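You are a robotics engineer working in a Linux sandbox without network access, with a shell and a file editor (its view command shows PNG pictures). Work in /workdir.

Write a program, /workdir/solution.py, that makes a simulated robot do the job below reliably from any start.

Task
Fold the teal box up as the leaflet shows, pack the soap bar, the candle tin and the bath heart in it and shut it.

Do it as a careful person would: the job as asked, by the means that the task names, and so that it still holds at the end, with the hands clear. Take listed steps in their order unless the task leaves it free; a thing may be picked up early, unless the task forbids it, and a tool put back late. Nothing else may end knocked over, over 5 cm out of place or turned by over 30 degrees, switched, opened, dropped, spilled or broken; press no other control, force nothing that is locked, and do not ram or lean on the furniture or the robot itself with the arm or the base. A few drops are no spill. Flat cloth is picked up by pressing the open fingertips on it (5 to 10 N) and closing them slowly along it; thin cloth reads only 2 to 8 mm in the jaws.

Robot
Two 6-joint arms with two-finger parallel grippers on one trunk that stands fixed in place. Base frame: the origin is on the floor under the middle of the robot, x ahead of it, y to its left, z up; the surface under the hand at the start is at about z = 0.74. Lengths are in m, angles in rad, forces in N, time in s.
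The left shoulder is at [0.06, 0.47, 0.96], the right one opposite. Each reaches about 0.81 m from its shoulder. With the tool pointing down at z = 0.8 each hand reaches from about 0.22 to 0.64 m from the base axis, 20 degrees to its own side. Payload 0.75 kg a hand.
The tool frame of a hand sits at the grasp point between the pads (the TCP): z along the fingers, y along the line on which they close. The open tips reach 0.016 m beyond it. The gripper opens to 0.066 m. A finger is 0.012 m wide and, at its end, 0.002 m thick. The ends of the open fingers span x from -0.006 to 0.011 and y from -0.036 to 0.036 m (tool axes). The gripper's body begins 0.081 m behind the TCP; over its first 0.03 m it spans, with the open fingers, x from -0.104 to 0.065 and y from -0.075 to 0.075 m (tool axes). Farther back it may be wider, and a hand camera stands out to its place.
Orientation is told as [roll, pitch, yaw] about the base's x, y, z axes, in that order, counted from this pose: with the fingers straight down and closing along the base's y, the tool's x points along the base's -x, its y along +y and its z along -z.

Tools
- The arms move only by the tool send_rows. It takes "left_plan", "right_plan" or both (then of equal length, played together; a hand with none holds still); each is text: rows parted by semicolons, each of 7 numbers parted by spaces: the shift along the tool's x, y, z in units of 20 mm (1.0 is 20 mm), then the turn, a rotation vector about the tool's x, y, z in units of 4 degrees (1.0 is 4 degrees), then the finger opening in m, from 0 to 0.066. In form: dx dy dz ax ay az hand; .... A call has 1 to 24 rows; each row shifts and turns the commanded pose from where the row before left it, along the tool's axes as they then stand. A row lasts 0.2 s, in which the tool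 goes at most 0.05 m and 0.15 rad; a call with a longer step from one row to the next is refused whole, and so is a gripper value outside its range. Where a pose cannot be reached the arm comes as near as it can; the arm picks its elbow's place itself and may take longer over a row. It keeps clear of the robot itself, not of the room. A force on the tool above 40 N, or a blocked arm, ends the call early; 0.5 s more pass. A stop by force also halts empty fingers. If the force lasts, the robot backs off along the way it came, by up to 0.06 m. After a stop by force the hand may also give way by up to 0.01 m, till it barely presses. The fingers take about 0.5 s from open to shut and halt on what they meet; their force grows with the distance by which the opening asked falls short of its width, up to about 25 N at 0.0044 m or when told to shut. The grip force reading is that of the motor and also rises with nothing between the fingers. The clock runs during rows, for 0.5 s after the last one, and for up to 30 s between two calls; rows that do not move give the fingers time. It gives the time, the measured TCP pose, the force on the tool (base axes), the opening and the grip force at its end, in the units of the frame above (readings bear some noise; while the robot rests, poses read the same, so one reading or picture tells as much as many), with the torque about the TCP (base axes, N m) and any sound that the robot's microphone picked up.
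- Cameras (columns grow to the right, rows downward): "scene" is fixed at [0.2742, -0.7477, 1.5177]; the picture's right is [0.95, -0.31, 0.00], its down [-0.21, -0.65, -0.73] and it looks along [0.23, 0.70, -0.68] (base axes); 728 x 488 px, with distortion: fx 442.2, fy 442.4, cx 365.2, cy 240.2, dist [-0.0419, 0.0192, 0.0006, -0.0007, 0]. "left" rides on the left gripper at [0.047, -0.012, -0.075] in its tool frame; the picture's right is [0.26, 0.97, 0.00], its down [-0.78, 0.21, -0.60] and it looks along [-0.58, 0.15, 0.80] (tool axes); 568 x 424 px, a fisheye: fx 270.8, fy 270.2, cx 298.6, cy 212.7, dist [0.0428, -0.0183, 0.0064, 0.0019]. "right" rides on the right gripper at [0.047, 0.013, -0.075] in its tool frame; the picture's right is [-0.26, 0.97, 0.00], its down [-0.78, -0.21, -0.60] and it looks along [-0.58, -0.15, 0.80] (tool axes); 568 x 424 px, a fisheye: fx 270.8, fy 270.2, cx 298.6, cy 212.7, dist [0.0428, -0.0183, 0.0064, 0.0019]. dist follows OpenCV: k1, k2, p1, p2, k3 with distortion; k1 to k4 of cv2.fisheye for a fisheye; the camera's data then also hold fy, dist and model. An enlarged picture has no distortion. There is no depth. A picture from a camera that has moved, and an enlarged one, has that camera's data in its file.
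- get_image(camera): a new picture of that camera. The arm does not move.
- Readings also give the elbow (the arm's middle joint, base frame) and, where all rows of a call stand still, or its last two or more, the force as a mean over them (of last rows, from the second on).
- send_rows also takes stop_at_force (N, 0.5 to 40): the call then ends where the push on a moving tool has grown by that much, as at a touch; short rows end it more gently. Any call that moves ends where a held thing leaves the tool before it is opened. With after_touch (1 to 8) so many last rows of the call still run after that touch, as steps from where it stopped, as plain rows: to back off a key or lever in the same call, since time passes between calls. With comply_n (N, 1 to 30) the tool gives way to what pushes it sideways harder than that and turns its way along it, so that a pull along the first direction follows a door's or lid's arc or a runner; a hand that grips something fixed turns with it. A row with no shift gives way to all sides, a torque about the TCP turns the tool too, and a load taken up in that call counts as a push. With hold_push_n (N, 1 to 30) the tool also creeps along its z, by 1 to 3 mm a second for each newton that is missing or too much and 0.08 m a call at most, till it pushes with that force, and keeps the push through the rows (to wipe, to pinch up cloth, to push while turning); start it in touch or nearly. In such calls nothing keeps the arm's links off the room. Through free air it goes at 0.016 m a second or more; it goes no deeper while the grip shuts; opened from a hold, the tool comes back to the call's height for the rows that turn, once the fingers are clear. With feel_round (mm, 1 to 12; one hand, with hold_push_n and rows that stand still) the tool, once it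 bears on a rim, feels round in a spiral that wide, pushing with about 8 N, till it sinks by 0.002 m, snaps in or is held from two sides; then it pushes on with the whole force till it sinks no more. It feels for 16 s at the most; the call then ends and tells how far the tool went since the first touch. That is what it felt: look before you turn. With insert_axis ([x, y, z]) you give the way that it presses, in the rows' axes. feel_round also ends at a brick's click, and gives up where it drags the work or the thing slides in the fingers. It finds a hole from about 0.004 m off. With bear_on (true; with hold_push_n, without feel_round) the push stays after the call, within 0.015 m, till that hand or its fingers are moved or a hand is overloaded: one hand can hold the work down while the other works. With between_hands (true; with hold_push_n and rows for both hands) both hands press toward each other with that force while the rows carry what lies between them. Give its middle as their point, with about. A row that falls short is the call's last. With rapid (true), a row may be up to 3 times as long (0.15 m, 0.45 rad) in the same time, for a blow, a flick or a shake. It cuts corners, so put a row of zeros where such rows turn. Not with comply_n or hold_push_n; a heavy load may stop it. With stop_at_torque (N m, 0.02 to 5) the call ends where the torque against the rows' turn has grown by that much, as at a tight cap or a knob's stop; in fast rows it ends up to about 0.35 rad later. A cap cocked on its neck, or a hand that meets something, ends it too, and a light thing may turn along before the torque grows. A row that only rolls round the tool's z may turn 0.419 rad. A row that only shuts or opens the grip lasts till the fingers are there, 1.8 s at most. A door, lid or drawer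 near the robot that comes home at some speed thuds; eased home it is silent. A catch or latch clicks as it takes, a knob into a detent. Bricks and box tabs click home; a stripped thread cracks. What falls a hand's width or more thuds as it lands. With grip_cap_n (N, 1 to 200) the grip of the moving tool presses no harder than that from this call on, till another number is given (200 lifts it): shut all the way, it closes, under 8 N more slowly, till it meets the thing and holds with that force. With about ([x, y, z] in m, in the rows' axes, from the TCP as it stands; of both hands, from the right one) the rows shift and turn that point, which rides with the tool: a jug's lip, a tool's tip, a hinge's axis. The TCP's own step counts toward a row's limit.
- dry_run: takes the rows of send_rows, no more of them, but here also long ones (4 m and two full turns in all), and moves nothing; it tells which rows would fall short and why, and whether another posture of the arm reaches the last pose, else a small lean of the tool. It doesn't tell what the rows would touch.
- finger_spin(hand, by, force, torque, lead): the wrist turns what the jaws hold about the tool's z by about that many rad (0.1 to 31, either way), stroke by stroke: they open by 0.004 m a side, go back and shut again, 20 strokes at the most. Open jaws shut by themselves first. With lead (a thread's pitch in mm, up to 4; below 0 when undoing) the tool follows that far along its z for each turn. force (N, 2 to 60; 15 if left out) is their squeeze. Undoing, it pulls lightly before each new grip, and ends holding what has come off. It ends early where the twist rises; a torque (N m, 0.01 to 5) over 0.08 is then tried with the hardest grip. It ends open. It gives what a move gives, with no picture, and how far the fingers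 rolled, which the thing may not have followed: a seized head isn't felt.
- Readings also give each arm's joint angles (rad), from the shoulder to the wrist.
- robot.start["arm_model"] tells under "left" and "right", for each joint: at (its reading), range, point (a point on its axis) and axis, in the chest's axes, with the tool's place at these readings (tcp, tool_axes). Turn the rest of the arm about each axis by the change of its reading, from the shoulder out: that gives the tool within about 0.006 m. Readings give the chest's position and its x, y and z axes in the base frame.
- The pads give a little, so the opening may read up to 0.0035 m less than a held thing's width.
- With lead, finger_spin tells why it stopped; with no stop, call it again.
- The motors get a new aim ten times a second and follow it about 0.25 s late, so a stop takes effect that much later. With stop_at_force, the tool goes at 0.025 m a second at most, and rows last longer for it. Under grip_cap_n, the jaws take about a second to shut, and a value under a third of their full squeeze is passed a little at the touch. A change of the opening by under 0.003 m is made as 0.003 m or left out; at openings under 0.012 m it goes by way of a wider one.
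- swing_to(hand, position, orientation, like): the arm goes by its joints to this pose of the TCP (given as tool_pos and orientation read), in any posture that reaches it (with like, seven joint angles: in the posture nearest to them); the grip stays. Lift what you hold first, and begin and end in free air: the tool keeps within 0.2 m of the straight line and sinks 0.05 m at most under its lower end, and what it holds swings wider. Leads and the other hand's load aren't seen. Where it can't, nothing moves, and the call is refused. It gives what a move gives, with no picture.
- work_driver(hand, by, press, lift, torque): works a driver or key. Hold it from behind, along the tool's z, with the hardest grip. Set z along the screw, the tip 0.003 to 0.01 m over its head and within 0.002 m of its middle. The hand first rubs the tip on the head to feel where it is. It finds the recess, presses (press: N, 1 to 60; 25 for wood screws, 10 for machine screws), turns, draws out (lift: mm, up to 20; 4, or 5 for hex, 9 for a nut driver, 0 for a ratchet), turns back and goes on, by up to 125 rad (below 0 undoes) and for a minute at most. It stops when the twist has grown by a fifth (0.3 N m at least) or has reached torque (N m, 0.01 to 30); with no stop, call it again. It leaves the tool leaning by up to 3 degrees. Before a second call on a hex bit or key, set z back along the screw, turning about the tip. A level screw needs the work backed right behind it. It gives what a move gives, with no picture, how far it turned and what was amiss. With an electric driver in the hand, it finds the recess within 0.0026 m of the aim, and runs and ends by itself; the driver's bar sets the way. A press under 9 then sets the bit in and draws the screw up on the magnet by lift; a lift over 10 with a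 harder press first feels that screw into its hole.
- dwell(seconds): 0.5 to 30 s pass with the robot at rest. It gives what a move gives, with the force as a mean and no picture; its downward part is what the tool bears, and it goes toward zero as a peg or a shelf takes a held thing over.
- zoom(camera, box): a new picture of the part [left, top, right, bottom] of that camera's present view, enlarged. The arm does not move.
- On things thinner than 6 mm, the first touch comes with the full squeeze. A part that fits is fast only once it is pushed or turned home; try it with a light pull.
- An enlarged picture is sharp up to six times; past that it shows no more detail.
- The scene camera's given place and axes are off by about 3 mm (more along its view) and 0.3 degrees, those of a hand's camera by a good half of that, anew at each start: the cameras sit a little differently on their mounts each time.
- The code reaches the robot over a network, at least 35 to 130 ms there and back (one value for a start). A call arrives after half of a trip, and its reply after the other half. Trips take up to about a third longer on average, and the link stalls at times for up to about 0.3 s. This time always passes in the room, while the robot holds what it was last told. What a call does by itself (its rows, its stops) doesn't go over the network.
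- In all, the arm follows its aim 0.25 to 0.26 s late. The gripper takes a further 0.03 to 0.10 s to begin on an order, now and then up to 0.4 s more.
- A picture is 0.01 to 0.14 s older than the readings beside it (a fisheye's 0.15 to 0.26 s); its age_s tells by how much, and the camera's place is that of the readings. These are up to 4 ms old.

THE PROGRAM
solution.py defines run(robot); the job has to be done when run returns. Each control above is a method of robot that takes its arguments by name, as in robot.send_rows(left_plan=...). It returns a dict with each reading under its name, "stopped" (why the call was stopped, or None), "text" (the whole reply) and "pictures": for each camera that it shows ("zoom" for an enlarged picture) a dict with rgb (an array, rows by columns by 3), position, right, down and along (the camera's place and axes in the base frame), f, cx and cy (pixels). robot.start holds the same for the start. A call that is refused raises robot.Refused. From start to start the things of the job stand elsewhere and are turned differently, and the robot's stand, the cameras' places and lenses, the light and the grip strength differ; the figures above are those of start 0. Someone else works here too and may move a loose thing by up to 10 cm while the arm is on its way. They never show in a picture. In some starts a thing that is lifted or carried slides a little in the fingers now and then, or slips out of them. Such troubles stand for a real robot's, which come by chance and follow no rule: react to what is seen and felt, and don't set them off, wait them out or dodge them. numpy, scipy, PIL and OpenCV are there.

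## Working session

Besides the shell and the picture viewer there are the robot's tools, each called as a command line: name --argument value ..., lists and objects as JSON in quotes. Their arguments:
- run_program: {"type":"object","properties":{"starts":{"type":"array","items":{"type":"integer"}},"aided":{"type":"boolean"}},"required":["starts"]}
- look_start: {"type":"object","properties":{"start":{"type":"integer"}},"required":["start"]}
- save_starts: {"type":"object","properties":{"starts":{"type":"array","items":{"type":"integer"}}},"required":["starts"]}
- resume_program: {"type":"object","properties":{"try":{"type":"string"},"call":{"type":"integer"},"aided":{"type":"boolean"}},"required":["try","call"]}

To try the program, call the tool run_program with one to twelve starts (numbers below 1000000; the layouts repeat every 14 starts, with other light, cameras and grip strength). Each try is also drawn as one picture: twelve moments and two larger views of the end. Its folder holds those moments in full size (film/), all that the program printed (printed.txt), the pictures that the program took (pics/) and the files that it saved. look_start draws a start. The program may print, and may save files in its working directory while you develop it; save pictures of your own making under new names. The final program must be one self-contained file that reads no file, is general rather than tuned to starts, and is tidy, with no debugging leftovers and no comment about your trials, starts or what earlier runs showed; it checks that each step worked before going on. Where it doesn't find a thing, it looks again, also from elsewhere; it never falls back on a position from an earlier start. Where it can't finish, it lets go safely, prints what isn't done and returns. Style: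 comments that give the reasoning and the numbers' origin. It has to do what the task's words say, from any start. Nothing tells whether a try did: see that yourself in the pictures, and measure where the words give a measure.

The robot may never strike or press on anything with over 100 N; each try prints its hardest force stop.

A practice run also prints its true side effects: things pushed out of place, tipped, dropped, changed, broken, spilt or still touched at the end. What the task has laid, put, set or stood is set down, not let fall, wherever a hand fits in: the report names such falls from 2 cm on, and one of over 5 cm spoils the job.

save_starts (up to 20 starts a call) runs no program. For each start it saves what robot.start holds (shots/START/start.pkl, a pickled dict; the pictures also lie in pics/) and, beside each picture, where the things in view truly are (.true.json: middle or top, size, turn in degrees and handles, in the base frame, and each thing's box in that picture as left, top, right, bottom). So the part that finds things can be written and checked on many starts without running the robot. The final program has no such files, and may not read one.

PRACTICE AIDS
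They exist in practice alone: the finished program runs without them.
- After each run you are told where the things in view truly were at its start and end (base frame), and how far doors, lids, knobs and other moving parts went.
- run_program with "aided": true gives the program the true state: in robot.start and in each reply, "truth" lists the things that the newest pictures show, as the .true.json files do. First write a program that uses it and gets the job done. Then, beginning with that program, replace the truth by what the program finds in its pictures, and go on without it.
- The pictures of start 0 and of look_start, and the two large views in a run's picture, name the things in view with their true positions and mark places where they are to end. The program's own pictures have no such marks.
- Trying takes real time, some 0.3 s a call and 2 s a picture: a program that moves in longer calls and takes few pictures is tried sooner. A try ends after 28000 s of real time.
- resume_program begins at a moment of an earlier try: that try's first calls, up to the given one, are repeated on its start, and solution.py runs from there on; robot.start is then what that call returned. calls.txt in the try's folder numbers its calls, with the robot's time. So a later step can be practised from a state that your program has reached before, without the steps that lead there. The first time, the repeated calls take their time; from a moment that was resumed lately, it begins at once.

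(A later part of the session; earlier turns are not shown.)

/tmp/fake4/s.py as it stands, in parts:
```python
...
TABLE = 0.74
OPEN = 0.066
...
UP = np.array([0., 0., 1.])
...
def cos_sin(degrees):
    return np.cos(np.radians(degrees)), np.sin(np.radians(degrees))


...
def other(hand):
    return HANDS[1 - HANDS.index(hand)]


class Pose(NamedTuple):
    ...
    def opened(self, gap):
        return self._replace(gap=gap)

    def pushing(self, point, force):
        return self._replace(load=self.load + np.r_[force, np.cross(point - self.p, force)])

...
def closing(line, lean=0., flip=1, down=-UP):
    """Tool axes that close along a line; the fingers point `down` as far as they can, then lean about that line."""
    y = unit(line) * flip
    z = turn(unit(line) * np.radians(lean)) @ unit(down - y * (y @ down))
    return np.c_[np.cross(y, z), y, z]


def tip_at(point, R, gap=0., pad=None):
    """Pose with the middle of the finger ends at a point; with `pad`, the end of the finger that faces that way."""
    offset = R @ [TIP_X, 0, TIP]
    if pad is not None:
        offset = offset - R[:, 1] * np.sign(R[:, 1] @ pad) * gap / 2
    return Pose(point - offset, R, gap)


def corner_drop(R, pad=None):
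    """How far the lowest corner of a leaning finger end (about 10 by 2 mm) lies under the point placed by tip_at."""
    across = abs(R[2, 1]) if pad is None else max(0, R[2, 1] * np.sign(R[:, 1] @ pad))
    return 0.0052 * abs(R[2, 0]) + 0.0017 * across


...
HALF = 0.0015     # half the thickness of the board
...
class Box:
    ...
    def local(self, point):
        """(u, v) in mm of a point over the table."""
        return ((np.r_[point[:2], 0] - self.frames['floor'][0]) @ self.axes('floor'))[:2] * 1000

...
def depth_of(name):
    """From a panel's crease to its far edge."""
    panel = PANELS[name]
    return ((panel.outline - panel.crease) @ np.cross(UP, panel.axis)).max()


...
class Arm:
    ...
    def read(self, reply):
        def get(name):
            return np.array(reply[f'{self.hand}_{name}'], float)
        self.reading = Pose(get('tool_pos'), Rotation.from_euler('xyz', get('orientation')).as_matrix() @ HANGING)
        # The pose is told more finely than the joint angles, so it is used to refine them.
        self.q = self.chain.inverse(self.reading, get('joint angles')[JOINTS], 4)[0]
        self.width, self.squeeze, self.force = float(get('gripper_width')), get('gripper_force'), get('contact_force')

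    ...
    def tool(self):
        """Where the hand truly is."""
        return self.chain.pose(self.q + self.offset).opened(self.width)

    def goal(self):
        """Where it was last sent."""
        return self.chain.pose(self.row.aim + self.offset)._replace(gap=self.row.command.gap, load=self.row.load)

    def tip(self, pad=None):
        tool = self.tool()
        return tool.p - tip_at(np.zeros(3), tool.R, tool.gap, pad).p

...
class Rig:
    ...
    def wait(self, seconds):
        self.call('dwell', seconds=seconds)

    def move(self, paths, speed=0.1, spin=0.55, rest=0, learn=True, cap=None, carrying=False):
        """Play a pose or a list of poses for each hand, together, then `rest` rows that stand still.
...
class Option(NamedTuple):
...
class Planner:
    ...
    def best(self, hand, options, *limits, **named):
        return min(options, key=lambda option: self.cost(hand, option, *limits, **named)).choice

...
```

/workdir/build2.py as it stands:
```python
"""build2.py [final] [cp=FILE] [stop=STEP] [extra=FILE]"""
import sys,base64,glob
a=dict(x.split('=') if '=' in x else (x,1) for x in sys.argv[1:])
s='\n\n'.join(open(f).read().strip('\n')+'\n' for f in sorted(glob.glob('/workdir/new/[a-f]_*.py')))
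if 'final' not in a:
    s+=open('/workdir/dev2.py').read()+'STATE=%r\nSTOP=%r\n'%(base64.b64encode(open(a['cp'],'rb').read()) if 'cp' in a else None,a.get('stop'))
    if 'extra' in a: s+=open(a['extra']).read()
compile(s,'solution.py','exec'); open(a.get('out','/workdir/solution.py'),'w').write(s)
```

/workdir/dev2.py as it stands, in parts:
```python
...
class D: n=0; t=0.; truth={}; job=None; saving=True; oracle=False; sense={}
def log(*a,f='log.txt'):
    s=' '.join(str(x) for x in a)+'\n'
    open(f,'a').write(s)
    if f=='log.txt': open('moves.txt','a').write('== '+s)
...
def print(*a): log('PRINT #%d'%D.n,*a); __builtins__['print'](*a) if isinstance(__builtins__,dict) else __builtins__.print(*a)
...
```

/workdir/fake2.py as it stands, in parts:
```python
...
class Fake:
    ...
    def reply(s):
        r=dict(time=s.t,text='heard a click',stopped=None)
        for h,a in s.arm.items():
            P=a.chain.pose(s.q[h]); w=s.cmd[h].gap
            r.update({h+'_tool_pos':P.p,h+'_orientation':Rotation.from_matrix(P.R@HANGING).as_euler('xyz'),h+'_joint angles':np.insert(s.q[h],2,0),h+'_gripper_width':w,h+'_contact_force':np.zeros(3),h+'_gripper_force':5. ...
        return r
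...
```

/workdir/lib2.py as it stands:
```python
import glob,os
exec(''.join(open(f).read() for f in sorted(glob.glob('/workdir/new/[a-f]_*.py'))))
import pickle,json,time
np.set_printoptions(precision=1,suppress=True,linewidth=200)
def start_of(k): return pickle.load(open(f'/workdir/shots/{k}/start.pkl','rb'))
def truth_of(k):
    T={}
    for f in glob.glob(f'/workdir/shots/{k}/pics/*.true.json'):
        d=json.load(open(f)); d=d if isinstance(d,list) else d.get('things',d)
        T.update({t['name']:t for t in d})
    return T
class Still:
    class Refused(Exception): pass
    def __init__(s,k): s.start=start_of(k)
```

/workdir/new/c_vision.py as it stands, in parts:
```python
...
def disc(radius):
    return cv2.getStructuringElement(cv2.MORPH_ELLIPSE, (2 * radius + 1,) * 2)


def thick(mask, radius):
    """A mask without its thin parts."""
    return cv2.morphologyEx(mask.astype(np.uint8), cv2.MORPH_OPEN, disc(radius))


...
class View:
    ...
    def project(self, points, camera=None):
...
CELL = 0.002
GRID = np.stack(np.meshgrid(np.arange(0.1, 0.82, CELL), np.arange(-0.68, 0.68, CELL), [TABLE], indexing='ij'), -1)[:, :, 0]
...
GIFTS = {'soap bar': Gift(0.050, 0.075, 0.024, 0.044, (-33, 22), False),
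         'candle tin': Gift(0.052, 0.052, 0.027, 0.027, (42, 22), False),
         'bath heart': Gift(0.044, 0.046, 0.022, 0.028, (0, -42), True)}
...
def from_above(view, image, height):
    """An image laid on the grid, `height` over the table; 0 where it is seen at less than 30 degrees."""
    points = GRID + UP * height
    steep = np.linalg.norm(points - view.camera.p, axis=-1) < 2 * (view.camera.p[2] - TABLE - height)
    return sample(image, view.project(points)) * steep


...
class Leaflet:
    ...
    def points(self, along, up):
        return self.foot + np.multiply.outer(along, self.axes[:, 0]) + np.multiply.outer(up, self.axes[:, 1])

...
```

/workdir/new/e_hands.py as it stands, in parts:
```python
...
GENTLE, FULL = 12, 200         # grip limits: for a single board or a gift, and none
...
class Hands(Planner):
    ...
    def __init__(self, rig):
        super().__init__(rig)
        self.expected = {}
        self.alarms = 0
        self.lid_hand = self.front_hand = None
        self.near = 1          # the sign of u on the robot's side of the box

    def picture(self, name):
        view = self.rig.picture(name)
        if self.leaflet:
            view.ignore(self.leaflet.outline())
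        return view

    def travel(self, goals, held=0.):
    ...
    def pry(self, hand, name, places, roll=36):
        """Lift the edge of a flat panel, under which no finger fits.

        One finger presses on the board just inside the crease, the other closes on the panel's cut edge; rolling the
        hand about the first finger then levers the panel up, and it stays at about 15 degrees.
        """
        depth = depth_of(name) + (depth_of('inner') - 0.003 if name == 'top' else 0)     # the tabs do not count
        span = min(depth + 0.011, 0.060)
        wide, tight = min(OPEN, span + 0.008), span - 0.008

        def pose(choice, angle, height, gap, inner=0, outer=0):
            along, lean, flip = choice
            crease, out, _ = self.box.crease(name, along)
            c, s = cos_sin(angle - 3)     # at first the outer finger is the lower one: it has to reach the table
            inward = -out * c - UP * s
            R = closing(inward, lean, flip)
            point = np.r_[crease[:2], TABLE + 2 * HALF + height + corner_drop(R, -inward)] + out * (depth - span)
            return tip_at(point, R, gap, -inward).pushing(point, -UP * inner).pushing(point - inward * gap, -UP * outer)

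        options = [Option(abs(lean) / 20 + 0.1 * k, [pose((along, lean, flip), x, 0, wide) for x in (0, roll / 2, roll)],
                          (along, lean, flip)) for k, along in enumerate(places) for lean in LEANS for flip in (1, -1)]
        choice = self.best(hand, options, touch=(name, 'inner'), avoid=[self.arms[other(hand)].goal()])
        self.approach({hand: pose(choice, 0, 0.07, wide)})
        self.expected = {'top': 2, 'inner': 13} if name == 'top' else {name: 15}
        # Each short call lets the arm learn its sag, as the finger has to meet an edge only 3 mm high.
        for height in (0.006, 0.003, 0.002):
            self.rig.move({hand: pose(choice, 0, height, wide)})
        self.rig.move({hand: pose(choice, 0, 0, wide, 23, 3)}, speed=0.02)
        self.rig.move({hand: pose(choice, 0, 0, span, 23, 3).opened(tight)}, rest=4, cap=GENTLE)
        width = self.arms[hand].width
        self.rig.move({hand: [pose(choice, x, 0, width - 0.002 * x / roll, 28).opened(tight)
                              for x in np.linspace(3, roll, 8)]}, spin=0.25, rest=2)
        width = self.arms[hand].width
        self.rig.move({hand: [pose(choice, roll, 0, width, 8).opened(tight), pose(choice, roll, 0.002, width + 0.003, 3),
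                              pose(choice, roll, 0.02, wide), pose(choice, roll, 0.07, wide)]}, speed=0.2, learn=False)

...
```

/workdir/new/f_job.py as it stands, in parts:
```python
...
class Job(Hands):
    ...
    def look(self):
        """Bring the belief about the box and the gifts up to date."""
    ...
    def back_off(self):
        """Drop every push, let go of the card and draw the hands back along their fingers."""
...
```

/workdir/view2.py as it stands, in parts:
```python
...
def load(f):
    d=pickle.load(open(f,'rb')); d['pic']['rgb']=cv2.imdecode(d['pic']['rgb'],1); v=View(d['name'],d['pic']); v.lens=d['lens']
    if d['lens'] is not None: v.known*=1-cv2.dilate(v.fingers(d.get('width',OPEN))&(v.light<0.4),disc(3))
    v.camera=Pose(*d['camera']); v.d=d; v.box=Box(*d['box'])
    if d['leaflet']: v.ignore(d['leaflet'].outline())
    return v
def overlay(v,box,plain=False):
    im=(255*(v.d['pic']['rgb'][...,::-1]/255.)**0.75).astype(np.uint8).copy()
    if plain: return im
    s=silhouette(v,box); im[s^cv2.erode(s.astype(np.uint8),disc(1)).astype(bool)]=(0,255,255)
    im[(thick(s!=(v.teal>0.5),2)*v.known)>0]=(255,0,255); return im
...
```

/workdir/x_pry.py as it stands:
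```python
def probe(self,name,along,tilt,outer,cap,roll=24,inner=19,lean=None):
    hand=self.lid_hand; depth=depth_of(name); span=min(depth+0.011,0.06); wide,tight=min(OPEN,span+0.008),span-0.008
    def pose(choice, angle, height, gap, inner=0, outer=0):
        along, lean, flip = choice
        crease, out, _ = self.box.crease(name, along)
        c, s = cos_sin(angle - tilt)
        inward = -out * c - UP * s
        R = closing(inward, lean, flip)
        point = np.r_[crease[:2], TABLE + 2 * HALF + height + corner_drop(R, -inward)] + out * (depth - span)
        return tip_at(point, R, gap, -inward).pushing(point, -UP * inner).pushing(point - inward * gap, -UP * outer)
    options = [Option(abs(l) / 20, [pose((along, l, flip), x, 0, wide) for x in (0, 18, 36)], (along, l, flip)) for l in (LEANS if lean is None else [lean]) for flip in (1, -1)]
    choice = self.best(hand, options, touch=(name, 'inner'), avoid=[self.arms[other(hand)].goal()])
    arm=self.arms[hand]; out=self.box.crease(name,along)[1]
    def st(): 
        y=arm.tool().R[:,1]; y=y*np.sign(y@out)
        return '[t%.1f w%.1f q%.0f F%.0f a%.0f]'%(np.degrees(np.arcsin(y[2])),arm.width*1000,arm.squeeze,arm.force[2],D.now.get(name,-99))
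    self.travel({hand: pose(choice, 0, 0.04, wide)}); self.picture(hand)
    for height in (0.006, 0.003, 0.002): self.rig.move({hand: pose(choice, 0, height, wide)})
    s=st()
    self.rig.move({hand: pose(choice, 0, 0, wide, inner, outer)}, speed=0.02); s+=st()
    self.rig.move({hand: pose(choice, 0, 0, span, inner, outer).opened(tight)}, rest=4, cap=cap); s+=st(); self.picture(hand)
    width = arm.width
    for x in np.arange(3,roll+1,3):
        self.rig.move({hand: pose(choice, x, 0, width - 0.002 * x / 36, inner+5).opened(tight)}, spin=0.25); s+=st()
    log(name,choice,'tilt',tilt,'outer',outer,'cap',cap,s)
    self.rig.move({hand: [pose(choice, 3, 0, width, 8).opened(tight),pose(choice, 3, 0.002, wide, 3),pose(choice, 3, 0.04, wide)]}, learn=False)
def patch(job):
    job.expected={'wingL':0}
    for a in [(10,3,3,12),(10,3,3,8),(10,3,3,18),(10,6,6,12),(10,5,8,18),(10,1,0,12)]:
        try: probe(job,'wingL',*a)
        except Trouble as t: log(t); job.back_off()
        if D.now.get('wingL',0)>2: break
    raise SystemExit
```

```bash
cd /workdir; ./L 400
```

```text
wingL (10, 0, 1) tilt 3 outer 3 cap 12 [t-3.0 w63.1 q0 F-1 a0][t-2.6 w61.9 q0 F26 a0][t-2.4 w54.7 q12 F20 a0][t0.4 w54.7 q12 F22 a4][t3.5 w54.3 q12 F23 a8][t6.3 w54.3 q11 F22 a12][t8.7 w44.8 q0 F23 a0][t11.5 w44.5 q0 F22 a0][t14.8 w44.5 q0 F23 a0][t17.6 w44.1 q0 F22 a0][t20.5 w44.1 q0 F22 a0]
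wingL (10, 0, 1) tilt 3 outer 3 cap 8 [t-2.8 w61.9 q0 F1 a0][t-2.4 w61.2 q0 F29 a0][t-2.2 w53.2 q8 F19 a0][t0.2 w53.2 q6 F20 a3][t3.4 w53.2 q6 F19 a7][t6.4 w52.8 q7 F20 a11][t8.9 w46.4 q0 F21 a0][t11.8 w46.0 q0 F20 a0][t14.9 w46.0 q0 F20 a0][t17.6 w45.6 q0 F19 a0][t20.8 w45.2 q0 F18 a0]
wingL (10, 0, 1) tilt 3 outer 3 cap 18 [t-3.1 w61.2 q0 F-1 a0][t-2.7 w59.7 q0 F32 a0][t-2.2 w52.1 q16 F20 a1][t0.6 w51.7 q16 F20 a4][t3.7 w51.7 q15 F19 a8][t6.3 w51.3 q14 F20 a11][t9.2 w51.3 q13 F19 a15][t11.6 w44.5 q0 F20 a0][t14.9 w44.5 q0 F20 a0][t17.6 w44.1 q0 F19 a0][t20.7 w43.7 q0 F17 a0]
wingL (10, 0, 1) tilt 6 outer 6 cap 12 [t-5.7 w61.6 q0 F5 a0][t-5.3 w59.7 q0 F32 a0][t-3.5 w47.1 q4 F16 a0][t-1.4 w44.1 q0 F18 a0][t1.2 w44.1 q0 F19 a0][t4.0 w43.7 q0 F17 a0][t7.0 w43.7 q0 F18 a0][t9.8 w43.3 q0 F17 a0][t12.4 w43.3 q0 F17 a0][t15.4 w43.3 q0 F17 a0][t18.2 w43.3 q0 F18 a0]
wingL (10, 0, 1) tilt 5 outer 8 cap 18 [t-4.6 w61.2 q0 F2 a0][t-4.6 w60.0 q0 F31 a0][t-3.2 w46.0 q2 F22 a-0][t-0.9 w43.7 q0 F18 a-0][t2.0 w43.3 q0 F17 a-0][t4.9 w43.3 q0 F18 a0][t7.5 w43.3 q0 F18 a0][t10.3 w42.9 q0 F16 a0][t13.5 w42.9 q0 F18 a0][t16.2 w42.9 q0 F18 a0][t18.9 w42.9 q0 F18 a0]
wingL (10, 0, 1) tilt 1 outer 0 cap 12 [t-0.7 w61.6 q0 F1 a0][t-0.9 w61.6 q0 F25 a-0][t-1.2 w45.2 q2 F19 a-0][t2.1 w44.5 q0 F21 a-0][t5.2 w44.1 q0 F21 a-0][t8.0 w43.7 q0 F20 a-0][t10.8 w43.7 q0 F19 a-0][t13.7 w43.3 q0 F19 a-0][t16.8 w42.9 q0 F19 a-0][t19.8 w42.9 q0 F18 a-0][t22.6 w42.9 q0 F18 a-0]
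stopped on purpose
end #454 819 s {('fold the sideL', 'preparing'): 8, 'fold the sideL': 3, 'fold the wingR': 4}
```

```bash
cd /workdir && python3 - <<'EOF'
s=open('x_pry.py').read()
s=s.replace("np.arange(3,roll+1,3)","(3,9,15,24)")
s=s[:s.index("def patch")]+'''def patch(job):
    for a in [(10,7,3,12),(10,6,3,12),(10,5,3,12),(10,4,3,12)]:
        job.expected={'wingL':0}
        try: probe(job,'wingL',*a)
        except Trouble as t: log(t); job.back_off()
        job.look()
        if D.now.get('wingL',0)>2: break
    raise SystemExit
'''
open('x_pry.py','w').write(s)
EOF
python3 build2.py cp=runs/053_start0/cp0352.pkl extra=x_pry.py
```

```text
(no output)
```

resume_program --try "053_start0" --call 352 --aided true

```text
start 0: the program ran to its end; ended at 790 s after 68 calls; force stops 0; side effects: none; picture: runs/057_start0/film.png
truly, at the start (base frame, m): teal box middle [0.484, 0.045, 0.741], turned 160.0 degrees; soap bar middle [0.57, 0.464, 0.752], turned -30.0 degrees; teal box inside top [0.484, 0.044, 0.743], turned 160.0 degrees; candle tin middle [0.568, -0.456, 0.753], turned -98.0 degrees; bath heart middle [0.492, 0.314, 0.751], turned 144.0 degrees; teal box right front ear middle [0.419, 0.194, 0.741], turned to -0.0 degrees (shut 90.0, open 0.0); teal box right side middle [0.379, 0.083, 0.741], turned to 0.0 degrees (shut 90.0, open 0.0); teal box front wall middle [0.524, 0.156, 0.741], turned to -0.0 degrees (shut 90.0, open 0.0); teal box wall top middle [0.534, 0.183, 0.741], turned to -0.0 degrees (shut 90.0, open 0.0); teal box right back ear middle [0.339, -0.026, 0.741], turned to 0.0 degrees (shut 90.0, open 0.0); teal box inner wall middle [0.544, 0.209, 0.741], turned to 0.0 degrees (shut 90.0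, open 0.0); teal box right lid wing middle [0.309, -0.139, 0.741], turned to 0.0 degrees (shut 90.0, open 0.0); teal box back wall middle [0.444, -0.065, 0.741], turned to -0.0 degrees (shut 90.0, open 0.0); teal box lid middle [0.406, -0.17, 0.741], turned to 0.0 degrees (shut 90.0, open 0.0); teal box left front ear middle [0.63, 0.118, 0.741], turned to -0.0 degrees (shut 90.0, open 0.0); teal box left side middle [0.59, 0.007, 0.741], turned to 0.0 degrees (shut 90.0, open 0.0)
truly, at the end (base frame, m): teal box middle [0.36, 0.016, 0.742], turned 177.0 degrees; soap bar middle [0.57, 0.464, 0.752], turned -30.0 degrees; teal box inside top [0.36, 0.014, 0.743], turned 177.0 degrees; candle tin middle [0.568, -0.456, 0.753], turned -98.0 degrees; bath heart middle [0.518, 0.345, 0.751], turned 141.0 degrees; teal box wall top middle [0.364, 0.104, 0.793], turned to 80.7 degrees (shut 90.0, open 0.0); teal box front wall middle [0.364, 0.107, 0.767], turned to 89.5 degrees (shut 90.0, open 0.0); teal box inner wall middle [0.363, 0.1, 0.768], turned to 98.4 degrees (shut 90.0, open 0.0); teal box lid flap middle [0.345, -0.321, 0.742], turned to 0.1 degrees (shut 90.0, open 0.0); teal box right lid wing middle [0.267, -0.213, 0.761], turned to 90.2 degrees (shut 90.0, open 0.0); teal box lid middle [0.349, -0.214, 0.741], turned to 0.0 degrees (shut 90.0, open 0.0); teal box left lid wing middle [0.451, -0.221, 0.742], turned to 0.1 degrees (shut 90.0, open 0.0); teal box right side middle [0.273, 0.019, 0.767], turned to 89.9 degrees (shut 90.0, open 0.0); teal box back wall middle [0.354, -0.102, 0.742], turned to -0.0 degrees (shut 90.0, open 0.0); teal box left side middle [0.446, 0.012, 0.767], turned to 90.1 degrees (shut 90.0, open 0.0); teal box left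 back ear middle [0.414, -0.075, 0.767], turned to 89.9 degrees (shut 90.0, open 0.0)
truly, parts that move: teal box right front ear turns from 90 (shut) to 0 (open) degrees: -0 at the start, -0 to -0 on the way, -0 at the end; teal box right side turns from 90 (shut) to 0 (open) degrees: 0 at the start, 0 to 89.9 on the way, 89.9 at the end; teal box front wall turns from 90 (shut) to 0 (open) degrees: -0 at the start, -0 to 89.5 on the way, 89.5 at the end; teal box wall top turns from 90 (shut) to 0 (open) degrees: -0 at the start, -0 to 80.7 on the way, 80.7 at the end; teal box right back ear turns from 90 (shut) to 0 (open) degrees: 0 at the start, 0 to 92.5 on the way, 92.4 at the end; teal box inner wall turns from 90 (shut) to 0 (open) degrees: 0 at the start, 0 to 98.4 on the way, 98.4 at the end; teal box right lid wing turns from 90 (shut) to 0 (open) degrees: 0 at the start, 0 to 90.3 on the way, 90.2 at the end; teal box back wall turns from 90 (shut) to 0 (open) degrees: -0 at the start, -0 to -0 on the way, -0 at the end
```

```bash
cd /workdir; ./L 400
```

```text
wingL (10, 0, 1) tilt 7 outer 3 cap 12 [t-7.0 w61.6 q0 F11 a0][t-6.6 w58.5 q0 F35 a0][t-4.7 w45.6 q1 F21 a0][t-1.8 w43.7 q0 F20 a0][t3.4 w43.7 q0 F20 a0][t9.2 w42.9 q0 F20 a0][t17.7 w42.6 q0 F18 a0]
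  look #369 729s (380,18,181.3) w0.000 e(7,1,0.2) wL 2/0 soap(575,467)e5 candle(577,-453)e9 bath(521,343)e4
wingL (10, 0, 1) tilt 6 outer 3 cap 12 [t-5.9 w60.8 q0 F10 a0][t-5.2 w59.3 q0 F35 a0][t-3.4 w47.1 q4 F16 a0][t-1.2 w44.5 q0 F20 a0][t4.2 w44.1 q0 F18 a0][t10.0 w43.7 q0 F19 a0][t18.6 w42.9 q0 F18 a0]
  look #386 749s (375,17,179.7) w0.000 e(7,0,0.2) wL 1/0
wingL (10, 0, 1) tilt 5 outer 3 cap 12 [t-4.8 w60.8 q0 F3 a0][t-4.4 w59.7 q0 F34 a0][t-3.2 w46.4 q4 F15 a0][t-1.0 w43.7 q0 F18 a0][t4.8 w43.7 q0 F17 a0][t10.5 w43.3 q0 F18 a0][t19.1 w42.9 q0 F16 a0]
  look #403 770s (369,16,178.4) w0.000 e(7,0,0.1) wL 0/0
wingL (10, 0, 1) tilt 4 outer 3 cap 12 [t-4.1 w61.2 q0 F2 a0][t-3.7 w59.7 q0 F31 a0][t-3.0 w47.5 q6 F17 a0][t0.1 w47.1 q6 F15 a4][t5.6 w47.1 q6 F16 a10][t11.2 w43.7 q0 F17 a0][t19.8 w42.9 q0 F14 a0]
  look #420 790s (366,16,177.6) w0.000 e(7,0,0.1) wL 0/0
stopped on purpose
end #420 790 s {('fold the sideL', 'preparing'): 8, 'fold the sideL': 3, 'fold the wingR': 4}
```

```bash
cd /workdir && cat > x_pry.py <<'EOF'

def probe(self,name,along=10,tilt=3,outer=3,cap=12,inner=20,lean=0,steps=(3,6,9,12,15,18),dwell=0,margin=0.011,flips=(1,-1),after=25):
    hand=self.lid_hand; depth=depth_of(name); span=min(depth+margin,0.06); wide,tight=min(OPEN,span+0.008),span-0.008
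    def pose(choice, angle, height, gap, inner=0, outer=0):
        along, lean, flip = choice
        crease, out, _ = self.box.crease(name, along)
        c, s = cos_sin(angle - tilt)
        inward = -out * c - UP * s
        R = closing(inward, lean, flip)
        point = np.r_[crease[:2], TABLE + 2 * HALF + height + corner_drop(R, -inward)] + out * (depth - span)
        return tip_at(point, R, gap, -inward).pushing(point, -UP * inner).pushing(point - inward * gap, -UP * outer)
    options = [Option(0, [pose((along, lean, flip), x, 0, wide) for x in (0, 18, 36)], (along, lean, flip)) for flip in flips]
    choice = self.best(hand, options, touch=(name, 'inner'), avoid=[self.arms[other(hand)].goal()])
    arm=self.arms[hand]; out=self.box.crease(name,along)[1]
    def st(): 
        y=arm.tool().R[:,1]; y=y*np.sign(y@out); tip=arm.tip(out)
        return '[t%.1f w%.1f q%.0f F%.0f u%.1f z%.1f a%.1f]'%(np.degrees(np.arcsin(y[2])),arm.width*1000,arm.squeeze,arm.force[2],self.box.local(tip)[0],(tip[2]-TABLE)*1000,D.now.get(name,-99))
    self.travel({hand: pose(choice, 0, 0.04, wide)}); self.picture(hand)
    for height in (0.006, 0.003, 0.002): self.rig.move({hand: pose(choice, 0, height, wide)})
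    self.rig.move({hand: pose(choice, 0, 0, wide, inner, outer)}, speed=0.02); s=st()
    self.rig.move({hand: pose(choice, 0, 0, span, inner, outer).opened(tight)}, rest=4, cap=cap); s+=st()
    width = arm.width
    for x in steps:
        self.rig.move({hand: pose(choice, x, 0, width - 0.002 * x / 36, after).opened(tight)}, spin=0.25); s+=st()
        if x==dwell: self.rig.wait(6); s+='dwell'+st()
        if arm.squeeze<1: break
    log(name,choice,s)
    self.rig.move({hand: [pose(choice, x, 0, arm.width, 8).opened(tight),pose(choice, x, 0.002, arm.width+0.003, 3),pose(choice, x, 0.04, wide)]}, learn=False)
def patch(job):
    for k in [dict(dwell=6,steps=(6,8,10,11,12,13,14,15,16,17,18)),dict(margin=0.005),dict(margin=0.018),dict(along=45),dict(lean=12),dict(lean=-12)]:
        job.expected={'wingL':0}; log(k)
        try: probe(job,'wingL',**k)
        except Trouble as t: log(t); job.back_off()
        job.look()
        if D.now.get('wingL',0)>2: break
    raise SystemExit
EOF
python3 build2.py cp=runs/053_start0/cp0352.pkl extra=x_pry.py
```

```text
(no output)
```

resume_program --try "053_start0" --call 352 --aided true

```text
start 0: the program ran to its end; ended at 798 s after 70 calls; force stops 0; side effects: none; picture: runs/058_start0/film.png
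truly, at the start (base frame, m): teal box middle [0.484, 0.045, 0.741], turned 160.0 degrees; soap bar middle [0.57, 0.464, 0.752], turned -30.0 degrees; teal box inside top [0.484, 0.044, 0.743], turned 160.0 degrees; candle tin middle [0.568, -0.456, 0.753], turned -98.0 degrees; bath heart middle [0.492, 0.314, 0.751], turned 144.0 degrees; teal box right front ear middle [0.419, 0.194, 0.741], turned to -0.0 degrees (shut 90.0, open 0.0); teal box right side middle [0.379, 0.083, 0.741], turned to 0.0 degrees (shut 90.0, open 0.0); teal box front wall middle [0.524, 0.156, 0.741], turned to -0.0 degrees (shut 90.0, open 0.0); teal box wall top middle [0.534, 0.183, 0.741], turned to -0.0 degrees (shut 90.0, open 0.0); teal box right back ear middle [0.339, -0.026, 0.741], turned to 0.0 degrees (shut 90.0, open 0.0); teal box inner wall middle [0.544, 0.209, 0.741], turned to 0.0 degrees (shut 90.0, open 0.0); teal box right lid wing middle [0.309, -0.139, 0.741], turned to 0.0 degrees (shut 90.0, open 0.0); teal box back wall middle [0.444, -0.065, 0.741], turned to -0.0 degrees (shut 90.0, open 0.0); teal box lid middle [0.406, -0.17, 0.741], turned to 0.0 degrees (shut 90.0, open 0.0); teal box left front ear middle [0.63, 0.118, 0.741], turned to -0.0 degrees (shut 90.0, open 0.0); teal box left side middle [0.59, 0.007, 0.741], turned to 0.0 degrees (shut 90.0, open 0.0)
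truly, at the end (base frame, m): teal box middle [0.373, 0.014, 0.742], turned -179.0 degrees; soap bar middle [0.57, 0.464, 0.752], turned -30.0 degrees; teal box inside top [0.373, 0.012, 0.743], turned -179.0 degrees; candle tin middle [0.568, -0.456, 0.753], turned -98.0 degrees; bath heart middle [0.518, 0.345, 0.751], turned 141.0 degrees; teal box wall top middle [0.372, 0.102, 0.793], turned to 80.7 degrees (shut 90.0, open 0.0); teal box front wall middle [0.372, 0.106, 0.767], turned to 89.5 degrees (shut 90.0, open 0.0); teal box right lid wing middle [0.294, -0.22, 0.761], turned to 90.2 degrees (shut 90.0, open 0.0); teal box inner wall middle [0.372, 0.099, 0.768], turned to 98.4 degrees (shut 90.0, open 0.0); teal box lid flap middle [0.378, -0.323, 0.742], turned to 0.1 degrees (shut 90.0, open 0.0); teal box lid middle [0.376, -0.215, 0.741], turned to 0.0 degrees (shut 90.0, open 0.0); teal box left lid wing middle [0.478, -0.217, 0.743], turned to 4.1 degrees (shut 90.0, open 0.0); teal box right side middle [0.287, 0.013, 0.767], turned to 89.9 degrees (shut 90.0, open 0.0); teal box right back ear middle [0.316, -0.074, 0.767], turned to 92.4 degrees (shut 90.0, open 0.0); teal box back wall middle [0.375, -0.103, 0.742], turned to -0.0 degrees (shut 90.0, open 0.0); teal box left side middle [0.46, 0.015, 0.767], turned to 90.1 degrees (shut 90.0, open 0.0)
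truly, parts that move: teal box right front ear turns from 90 (shut) to 0 (open) degrees: -0 at the start, -0 to -0 on the way, -0 at the end; teal box right side turns from 90 (shut) to 0 (open) degrees: 0 at the start, 0 to 89.9 on the way, 89.9 at the end; teal box front wall turns from 90 (shut) to 0 (open) degrees: -0 at the start, -0 to 89.5 on the way, 89.5 at the end; teal box wall top turns from 90 (shut) to 0 (open) degrees: -0 at the start, -0 to 80.7 on the way, 80.7 at the end; teal box right back ear turns from 90 (shut) to 0 (open) degrees: 0 at the start, 0 to 92.5 on the way, 92.4 at the end; teal box inner wall turns from 90 (shut) to 0 (open) degrees: 0 at the start, 0 to 98.4 on the way, 98.4 at the end; teal box right lid wing turns from 90 (shut) to 0 (open) degrees: 0 at the start, 0 to 90.3 on the way, 90.2 at the end; teal box back wall turns from 90 (shut) to 0 (open) degrees: -0 at the start, -0.1 to -0 on the way, -0 at the end
```

```bash
cd /workdir; ./L 600
```

```text
{'dwell': 6, 'steps': (6, 8, 10, 11, 12, 13, 14, 15, 16, 17, 18)}
wingL (10, 0, 1) [t-2.7 w61.6 q0 F31 u-71.4 z4.1 a0.1][t-2.3 w54.0 q13 F20 u-73.5 z3.3 a0.4][t3.2 w53.6 q12 F22 u-73.6 z3.8 a7.5]dwell[t3.3 w53.6 q11 F21 u-73.6 z3.7 a7.5][t5.3 w53.6 q11 F21 u-73.6 z3.9 a10.1][t7.4 w53.2 q11 F20 u-73.8 z4.0 a12.6][t8.1 w53.2 q11 F22 u-73.9 z4.0 a13.2][t8.8 w44.5 q0 F24 u-73.7 z4.1 a0.1]
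  look #370 734s (382,16,181.9) w0.000 e(7,1,-0.0) wL 1/0 soap(575,467)e5 candle(575,-453)e8 bath(521,343)e3
{'margin': 0.005}
wingL (10, 0, 1) [t-2.9 w54.3 q0 F26 u-77.3 z3.9 a0.1][t-2.5 w48.6 q12 F18 u-78.7 z3.8 a0.3][t0.3 w48.3 q12 F23 u-78.6 z3.7 a3.6][t3.2 w48.3 q12 F22 u-78.8 z3.8 a7.0][t6.1 w48.3 q12 F22 u-78.5 z3.9 a10.2][t8.9 w47.9 q11 F22 u-78.7 z4.1 a13.5][t11.4 w38.4 q0 F23 u-78.6 z4.1 a0.1]
  look #387 756s (382,16,181.7) w0.000 e(8,0,-0.0) wL 1/0
{'margin': 0.018}
wingL (10, 0, 1) [t-2.8 w63.8 q0 F28 u-66.5 z4.1 a0.1][t-2.2 w57.0 q13 F19 u-69.0 z3.8 a0.6][t0.8 w57.0 q12 F19 u-69.0 z3.9 a4.7][t3.7 w57.0 q12 F20 u-68.8 z4.0 a8.6][t6.7 w56.6 q11 F19 u-68.9 z4.0 a12.8][t9.6 w56.2 q10 F18 u-68.4 z4.1 a16.2][t12.2 w50.5 q0 F18 u-68.5 z4.1 a1.3]
  look #404 775s (380,15,181.0) w0.000 e(7,0,0.1) wL 2/1
{'along': 45}
wingL (45, 0, 1) [t-2.9 w61.2 q0 F27 u-71.9 z4.2 a1.3][t-2.3 w52.1 q13 F18 u-74.9 z3.7 a1.3][t0.4 w52.1 q12 F22 u-74.7 z3.6 a4.6][t3.3 w51.7 q11 F20 u-74.9 z3.8 a8.3][t6.4 w51.7 q11 F20 u-74.8 z4.0 a12.0][t9.2 w51.3 q11 F19 u-74.8 z3.8 a15.5][t12.2 w50.9 q10 F17 u-75.0 z4.2 a19.1][t15.0 w44.8 q0 F19 u-74.8 z4.2 a4.1]
  look #422 797s (380,14,180.8) w0.000 e(7,0,0.0) wL 5/4
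stopped on purpose
end #422 797 s {('fold the sideL', 'preparing'): 8, 'fold the sideL': 3, 'fold the wingR': 4}
```

```bash
cd /workdir && python3 - <<'EOF'
s=open('x_pry.py').read()
s=s.replace("""return '[t%.1f w%.1f q%.0f F%.0f u%.1f z%.1f a%.1f]'%(""","""c=[t['centre'] for t in D.reply.get('truth') or [] if t['name']=='teal box lid'] or [[0,0,0]]
        return '\\n   [lid x%.1f z%.1f | t%.1f w%.1f q%.0f F%s u%.1f z%.1f a%.1f]'%(c[0][0]*1000,c[0][2]*1000-740,""").replace("arm.force[2],self.box.local","arm.force.round(),self.box.local")
s=s.replace("for k in [dict(dwell=6,steps=(6,8,10,11,12,13,14,15,16,17,18)),dict(margin=0.005),dict(margin=0.018),dict(along=45),dict(lean=12),dict(lean=-12)]:","for k in [dict(steps=(6,10,14)),dict(lean=12,steps=(6,10,14,18,24)),dict(lean=-12,steps=(6,10,14,18,24)),dict(cap=200,after=30,steps=(6,10,14,18,24))]:")
open('x_pry.py','w').write(s)
EOF
python3 build2.py cp=runs/053_start0/cp0352.pkl extra=x_pry.py
```

```text
(no output)
```

resume_program --try "053_start0" --call 352 --aided true

```text
start 0: the program ran to its end; ended at 788 s after 62 calls; force stops 0; side effects: none; picture: runs/059_start0/film.png
truly, at the start (base frame, m): teal box middle [0.484, 0.045, 0.741], turned 160.0 degrees; soap bar middle [0.57, 0.464, 0.752], turned -30.0 degrees; teal box inside top [0.484, 0.044, 0.743], turned 160.0 degrees; candle tin middle [0.568, -0.456, 0.753], turned -98.0 degrees; bath heart middle [0.492, 0.314, 0.751], turned 144.0 degrees; teal box right front ear middle [0.419, 0.194, 0.741], turned to -0.0 degrees (shut 90.0, open 0.0); teal box right side middle [0.379, 0.083, 0.741], turned to 0.0 degrees (shut 90.0, open 0.0); teal box front wall middle [0.524, 0.156, 0.741], turned to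 -0.0 degrees (shut 90.0, open 0.0); teal box wall top middle [0.534, 0.183, 0.741], turned to -0.0 degrees (shut 90.0, open 0.0); teal box right back ear middle [0.339, -0.026, 0.741], turned to 0.0 degrees (shut 90.0, open 0.0); teal box inner wall middle [0.544, 0.209, 0.741], turned to 0.0 degrees (shut 90.0, open 0.0); teal box right lid wing middle [0.309, -0.139, 0.741], turned to 0.0 degrees (shut 90.0, open 0.0); teal box back wall middle [0.444, -0.065, 0.741], turned to -0.0 degrees (shut 90.0, open 0.0); teal box lid middle [0.406, -0.17, 0.741], turned to 0.0 degrees (shut 90.0, open 0.0); teal box left front ear middle [0.63, 0.118, 0.741], turned to -0.0 degrees (shut 90.0, open 0.0); teal box left side middle [0.59, 0.007, 0.741], turned to 0.0 degrees (shut 90.0, open 0.0)
truly, at the end (base frame, m): teal box middle [0.373, 0.015, 0.742], turned -180.0 degrees; soap bar middle [0.57, 0.464, 0.752], turned -30.0 degrees; teal box inside top [0.373, 0.013, 0.743], turned -180.0 degrees; candle tin middle [0.568, -0.456, 0.753], turned -98.0 degrees; bath heart middle [0.518, 0.345, 0.751], turned 141.0 degrees; teal box wall top middle [0.373, 0.104, 0.793], turned to 80.7 degrees (shut 90.0, open 0.0); teal box front wall middle [0.373, 0.107, 0.767], turned to 89.5 degrees (shut 90.0, open 0.0); teal box right lid wing middle [0.292, -0.218, 0.761], turned to 90.2 degrees (shut 90.0, open 0.0); teal box inner wall middle [0.373, 0.1, 0.768], turned to 98.4 degrees (shut 90.0, open 0.0); teal box lid flap middle [0.375, -0.322, 0.742], turned to 0.1 degrees (shut 90.0, open 0.0); teal box lid middle [0.374, -0.214, 0.741], turned to 0.0 degrees (shut 90.0, open 0.0); teal box left lid wing middle [0.476, -0.217, 0.743], turned to 5.1 degrees (shut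 90.0, open 0.0); teal box right side middle [0.286, 0.015, 0.767], turned to 89.9 degrees (shut 90.0, open 0.0); teal box right back ear middle [0.315, -0.072, 0.767], turned to 92.4 degrees (shut 90.0, open 0.0); teal box back wall middle [0.374, -0.102, 0.742], turned to -0.0 degrees (shut 90.0, open 0.0); teal box left side middle [0.459, 0.016, 0.767], turned to 90.1 degrees (shut 90.0, open 0.0)
truly, parts that move: teal box right front ear turns from 90 (shut) to 0 (open) degrees: -0 at the start, -0 to -0 on the way, -0 at the end; teal box right side turns from 90 (shut) to 0 (open) degrees: 0 at the start, 0 to 89.9 on the way, 89.9 at the end; teal box front wall turns from 90 (shut) to 0 (open) degrees: -0 at the start, -0 to 89.5 on the way, 89.5 at the end; teal box wall top turns from 90 (shut) to 0 (open) degrees: -0 at the start, -0 to 80.7 on the way, 80.7 at the end; teal box right back ear turns from 90 (shut) to 0 (open) degrees: 0 at the start, 0 to 92.5 on the way, 92.4 at the end; teal box inner wall turns from 90 (shut) to 0 (open) degrees: 0 at the start, 0 to 98.4 on the way, 98.4 at the end; teal box right lid wing turns from 90 (shut) to 0 (open) degrees: 0 at the start, 0 to 90.3 on the way, 90.2 at the end; teal box back wall turns from 90 (shut) to 0 (open) degrees: -0 at the start, -0 to -0 on the way, -0 at the end
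```

```bash
cd /workdir; ./L 600
```

```text
{'steps': (6, 10, 14)}
wingL (10, 0, 1) 
   [lid x385.0 z1.0 | t-2.5 w62.3 q0 F[-3. -0. 26.] u-71.2 z3.8 a0.1]
   [lid x386.0 z1.0 | t-2.2 w55.1 q12 F[ 2.  2. 22.] u-71.7 z3.5 a0.7]
   [lid x386.0 z1.0 | t3.1 w54.7 q12 F[ 4.  2. 23.] u-71.8 z3.7 a7.7]
   [lid x386.0 z1.0 | t7.1 w54.3 q11 F[ 4.  2. 22.] u-71.8 z3.9 a12.9]
   [lid x386.0 z1.0 | t10.5 w44.8 q0 F[-0.  0. 25.] u-72.1 z4.0 a0.1]
  look #367 726s (381,15,181.8) w0.000 e(7,1,0.1) wL 1/0 soap(575,467)e5 candle(576,-453)e8 bath(521,343)e3
{'lean': 12, 'steps': (6, 10, 14, 18, 24)}
wingL (10, 12, 1) 
   [lid x381.0 z1.0 | t-2.4 w60.0 q0 F[-5. -2. 30.] u-72.2 z4.6 a0.1]
   [lid x384.0 z1.0 | t-2.2 w54.0 q13 F[ 3. -0. 20.] u-74.0 z4.3 a0.2]
   [lid x384.0 z1.0 | t3.2 w53.6 q12 F[ 3.  1. 23.] u-74.2 z4.4 a7.0]
   [lid x384.0 z1.0 | t7.4 w53.2 q11 F[ 4.  1. 23.] u-74.2 z4.6 a12.4]
   [lid x384.0 z1.0 | t10.7 w44.8 q0 F[-0. -2. 22.] u-74.3 z4.7 a0.1]
  look #382 746s (382,15,181.3) w0.000 e(7,0,0.1) wL 0/0
{'lean': -12, 'steps': (6, 10, 14, 18, 24)}
   plan probe:2227 r straight_wrist=-0.42
wingL (10, -12, 1) 
   [lid x380.0 z1.0 | t-2.5 w61.2 q0 F[-4. -1. 27.] u-71.9 z5.0 a0.1]
   [lid x381.0 z1.0 | t-2.5 w54.3 q12 F[ 4.  2. 20.] u-72.7 z4.6 a0.2]
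   [lid x381.0 z1.0 | t3.4 w54.0 q12 F[ 4.  2. 22.] u-72.3 z4.9 a7.6]
   [lid x381.0 z1.0 | t7.4 w53.6 q11 F[ 8.  3. 18.] u-72.1 z5.0 a13.0]
   [lid x381.0 z1.0 | t10.6 w44.1 q0 F[ 2. -0. 21.] u-72.4 z4.9 a0.1]
  look #397 765s (381,15,180.7) w0.000 e(7,-0,-0.0) wL 1/0
{'cap': 200, 'after': 30, 'steps': (6, 10, 14, 18, 24)}
wingL (10, 0, 1) 
   [lid x377.0 z1.0 | t-2.9 w59.7 q0 F[-9. -3. 27.] u-72.4 z4.1 a0.1]
   [lid x379.0 z1.0 | t-1.9 w52.4 q17 F[ 6.  3. 18.] u-75.6 z3.7 a1.2]
   [lid x379.0 z1.0 | t3.7 w52.4 q16 F[ 8.  3. 26.] u-75.5 z3.8 a8.3]
   [lid x379.0 z1.0 | t7.7 w52.1 q16 F[ 8.  4. 23.] u-75.7 z4.0 a13.3]
   [lid x379.0 z1.0 | t11.5 w51.7 q15 F[ 7.  2. 24.] u-75.6 z4.1 a17.6]
   [lid x379.0 z1.0 | t15.3 w51.3 q14 F[ 9.  3. 24.] u-75.4 z4.3 a22.0]
   [lid x379.0 z1.0 | t21.0 w43.3 q0 F[ 5.  3. 24.] u-75.6 z4.5 a5.1]
  look #414 787s (380,16,180.4) w0.000 e(7,0,0.1) wL 6/5
stopped on purpose
end #414 787 s {('fold the sideL', 'preparing'): 8, 'fold the sideL': 3, 'fold the wingR': 4}
```

```bash
cd /workdir && python3 - <<'EOF'
s=open('new/e_hands.py').read()
s=s.replace('''        wide, tight = min(OPEN, span + 0.008), span - 0.008
''','''        wide, tight = min(OPEN, span + 0.008), span - 0.008
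        # The outer finger has to be lower by the board's thickness, or 3 degrees. The hand's true tilt is known to
        # about a degree, so further tries vary it.
        tilt = (3, 3, 2, 3.7)[self.pried[name] % 4]
''')
s=s.replace("c, s = cos_sin(angle - 3)     # at first the outer finger is the lower one: it has to reach the table","c, s = cos_sin(angle - tilt)")
s=s.replace('''        self.rig.move({hand: pose(choice, 0, 0, wide, 23, 3)}, speed=0.02)
        self.rig.move({hand: pose(choice, 0, 0, span, 23, 3).opened(tight)}, rest=4, cap=GENTLE)
''','''        self.pried[name] += 1
        self.rig.move({hand: pose(choice, 0, 0, wide, 20, 3)}, speed=0.02)
        # The fingertip's very end grips poorly, so squeeze as hard as the friction under the other finger allows.
        self.rig.move({hand: pose(choice, 0, 0, span, 24, 3).opened(tight)}, rest=4, cap=18)
''')
s=s.replace('''        self.alarms = 0
''','''        self.alarms = 0
        self.pried = Counter()
''',1)
open('new/e_hands.py','w').write(s)
EOF
./S 053_start1 | grep -i "pack" | head -2 | cut -c1-300; ./S 053_start5 | tail -9 | cut -c1-200; ls runs/053_start5/v* | tail -22 | sed 's/.*v0//; s/.pkl//' | tr '\n' ' '
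```

```text
#376 pack soap bar ¦ #378 the soap bar is not where it was. ¦ (383,42,-180.7) e(-0,-0,0.7) candle(548,-379)e5 bath(419,469)e6
#383 pack soap bar find_gifts ¦ (384,42,-180.9) e(1,0,0.5) candle(548,-379)e5 bath(419,469)e7 soap(552,419)e4
#45 sideL find_gifts ¦ (281,3,153.1) e(-1,3,0.6)
#64 sideL find_gifts ¦ (281,2,153.0) e(-1,2,0.5)
#83 sideL find_gifts ¦ (280,2,153.2) e(-2,2,0.6)
#102 sideL find_gifts ¦ (280,2,153.1) e(-1,2,0.6)
#121 sideL find_gifts ¦ (280,2,153.2) e(-2,2,0.7)
#140 sideL find_gifts ¦ (280,1,153.1) e(-2,2,0.6)
#159 sideL find_gifts ¦ (281,2,153.0) e(-1,2,0.5)
#178 sideL find_gifts ¦ (280,2,153.1) e(-1,2,0.6)
#197 sideL find_gifts ¦ (281,1,152.8) e(-1,1,0.3) ¦ #216 Giving up: could not fold the sideL. ¦ #218 Not done: fold the sideL, fold the sideR, fold the back earL, fold the back earR, fold the front ea
185_r 187_l 188_r 190_l 191_r 193_l 194_r 196_l 197_r 198_s 200_l 201_r 203_l 204_r 206_l 207_r 209_l 210_r 212_l 213_r 215_l 216_r 
```

```bash
cd /workdir && python3 - <<'EOF'
from view2 import *
fs=['runs/053_start1/v0378_l.pkl','runs/053_start6/v0401_l.pkl','runs/053_start5/v0200_l.pkl','runs/053_start5/v0203_l.pkl','runs/053_start5/v0212_l.pkl','runs/053_start5/v0198_s.pkl']
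ims=[cv2.resize(overlay(load(f),None,True),(480,358),interpolation=cv2.INTER_AREA) for f in fs]
cv2.imwrite('pics/s.png',np.vstack([np.hstack(ims[:3]),np.hstack(ims[3:])]))
EOF
```

```text
(no output)
```

View /workdir/pics/s.png

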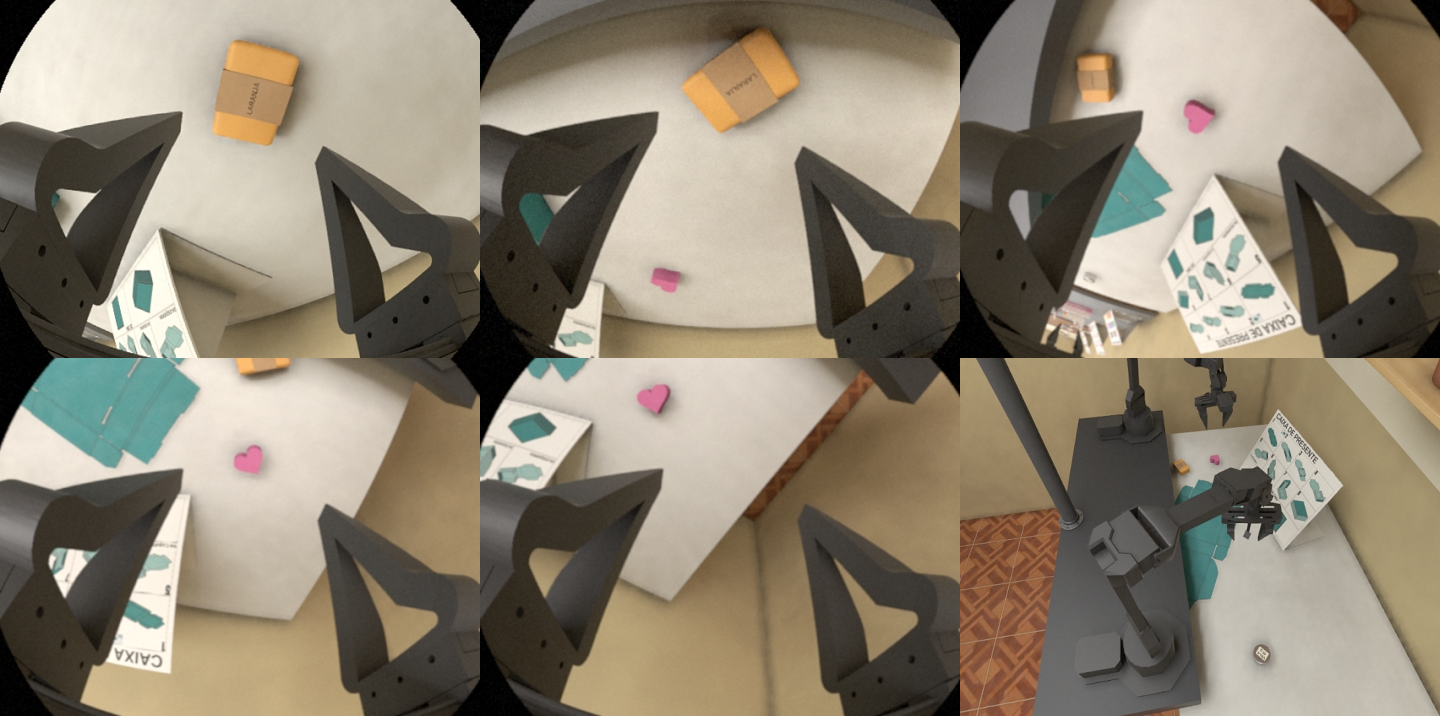

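```bash
cd /workdir && cat > t_soap.py <<'EOF'
from view2 import *
def dbg(view,name,true):
    gift, (red, green, blue) = GIFTS[name], np.moveaxis(view.rgb, -1, 0)
    colour = (red - blue > 0.22 * red + 0.02) & (green - blue > 0.25 * (red - blue))
    colour = thick(colour, 2)
    low, high = from_above(view, colour, 0.001) > 0.5, from_above(view, colour, gift.height - 0.001) > 0.5
    ground = from_above(view, view.table | (view.teal > 0.5), 0.001) > 0.5
    count, labels = cv2.connectedComponents(low.astype(np.uint8))
    lines = np.array([[*cos_sin(angle), 0] for angle in range(0, 180, 3)])
    i,j=((np.array(true[:2])-GRID[0,0,:2])/CELL).astype(int); patch=labels==labels[i,j]; points=GRID[patch&high]
    border = (cv2.dilate(patch.astype(np.uint8), disc(6)) > cv2.dilate(patch.astype(np.uint8), disc(3)))
    middle = points.mean(0)
    along, aside = (points - middle) @ lines.T, (points - middle) @ np.cross(UP, lines).T
    width, at_pads = np.ptp(along, axis=0), np.ptp(along * (np.abs(aside) < 0.005), axis=0)
    cost = width + 2 * (width - at_pads); best = cost.argmin()
    print('label',labels[i,j],'area %.2f'%(len(points) * CELL ** 2 / (gift.width * gift.length)),'w %.0f l %.0f border %.2f'%(1000*(width[best]+CELL),1000*np.ptp(aside[:, best]),ground[border].mean()),(middle-true)[:2]*1000)
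    for p in ([0,0,0.024],[0.0,0.0,0]): pass
    px=view.project(np.array(true)+[0,0,0.012]).astype(int)
    im=(np.clip(view.rgb*0.7,0,1)[...,::-1]*255).astype(np.uint8).copy(); im[colour>0]=im[colour>0]//2+np.uint8([127,0,127])
    im=np.pad(im,((110,110),(110,110),(0,0))); return im[px[1]:px[1]+220,px[0]:px[0]+220]
ims=[]
for f in ['runs/053_start1/v0378_l.pkl','runs/053_start6/v0401_l.pkl','runs/053_start5/v0200_l.pkl','runs/053_start5/v0198_s.pkl']:
    v=load(f); t=[t for t in v.d['truth'] if t['name']=='soap bar']
    ims.append(dbg(v,'soap bar',t[0]['centre']))
cv2.imwrite('pics/s.png',cv2.resize(np.hstack(ims),None,fx=1.5,fy=1.5))
EOF
python3 t_soap.py
```

```text
label 1 area 1.02 w 59 l 73 border 0.97 [-0.4  3.5]
label 1 area 1.39 w 98 l 91 border 0.54 [-16.9  -2.2]
label 1 area 2.18 w 94 l 208 border 0.35 [-26.5   7.8]
label 3 area 1.35 w 85 l 87 border 0.50 [-15.1   1.2]
```

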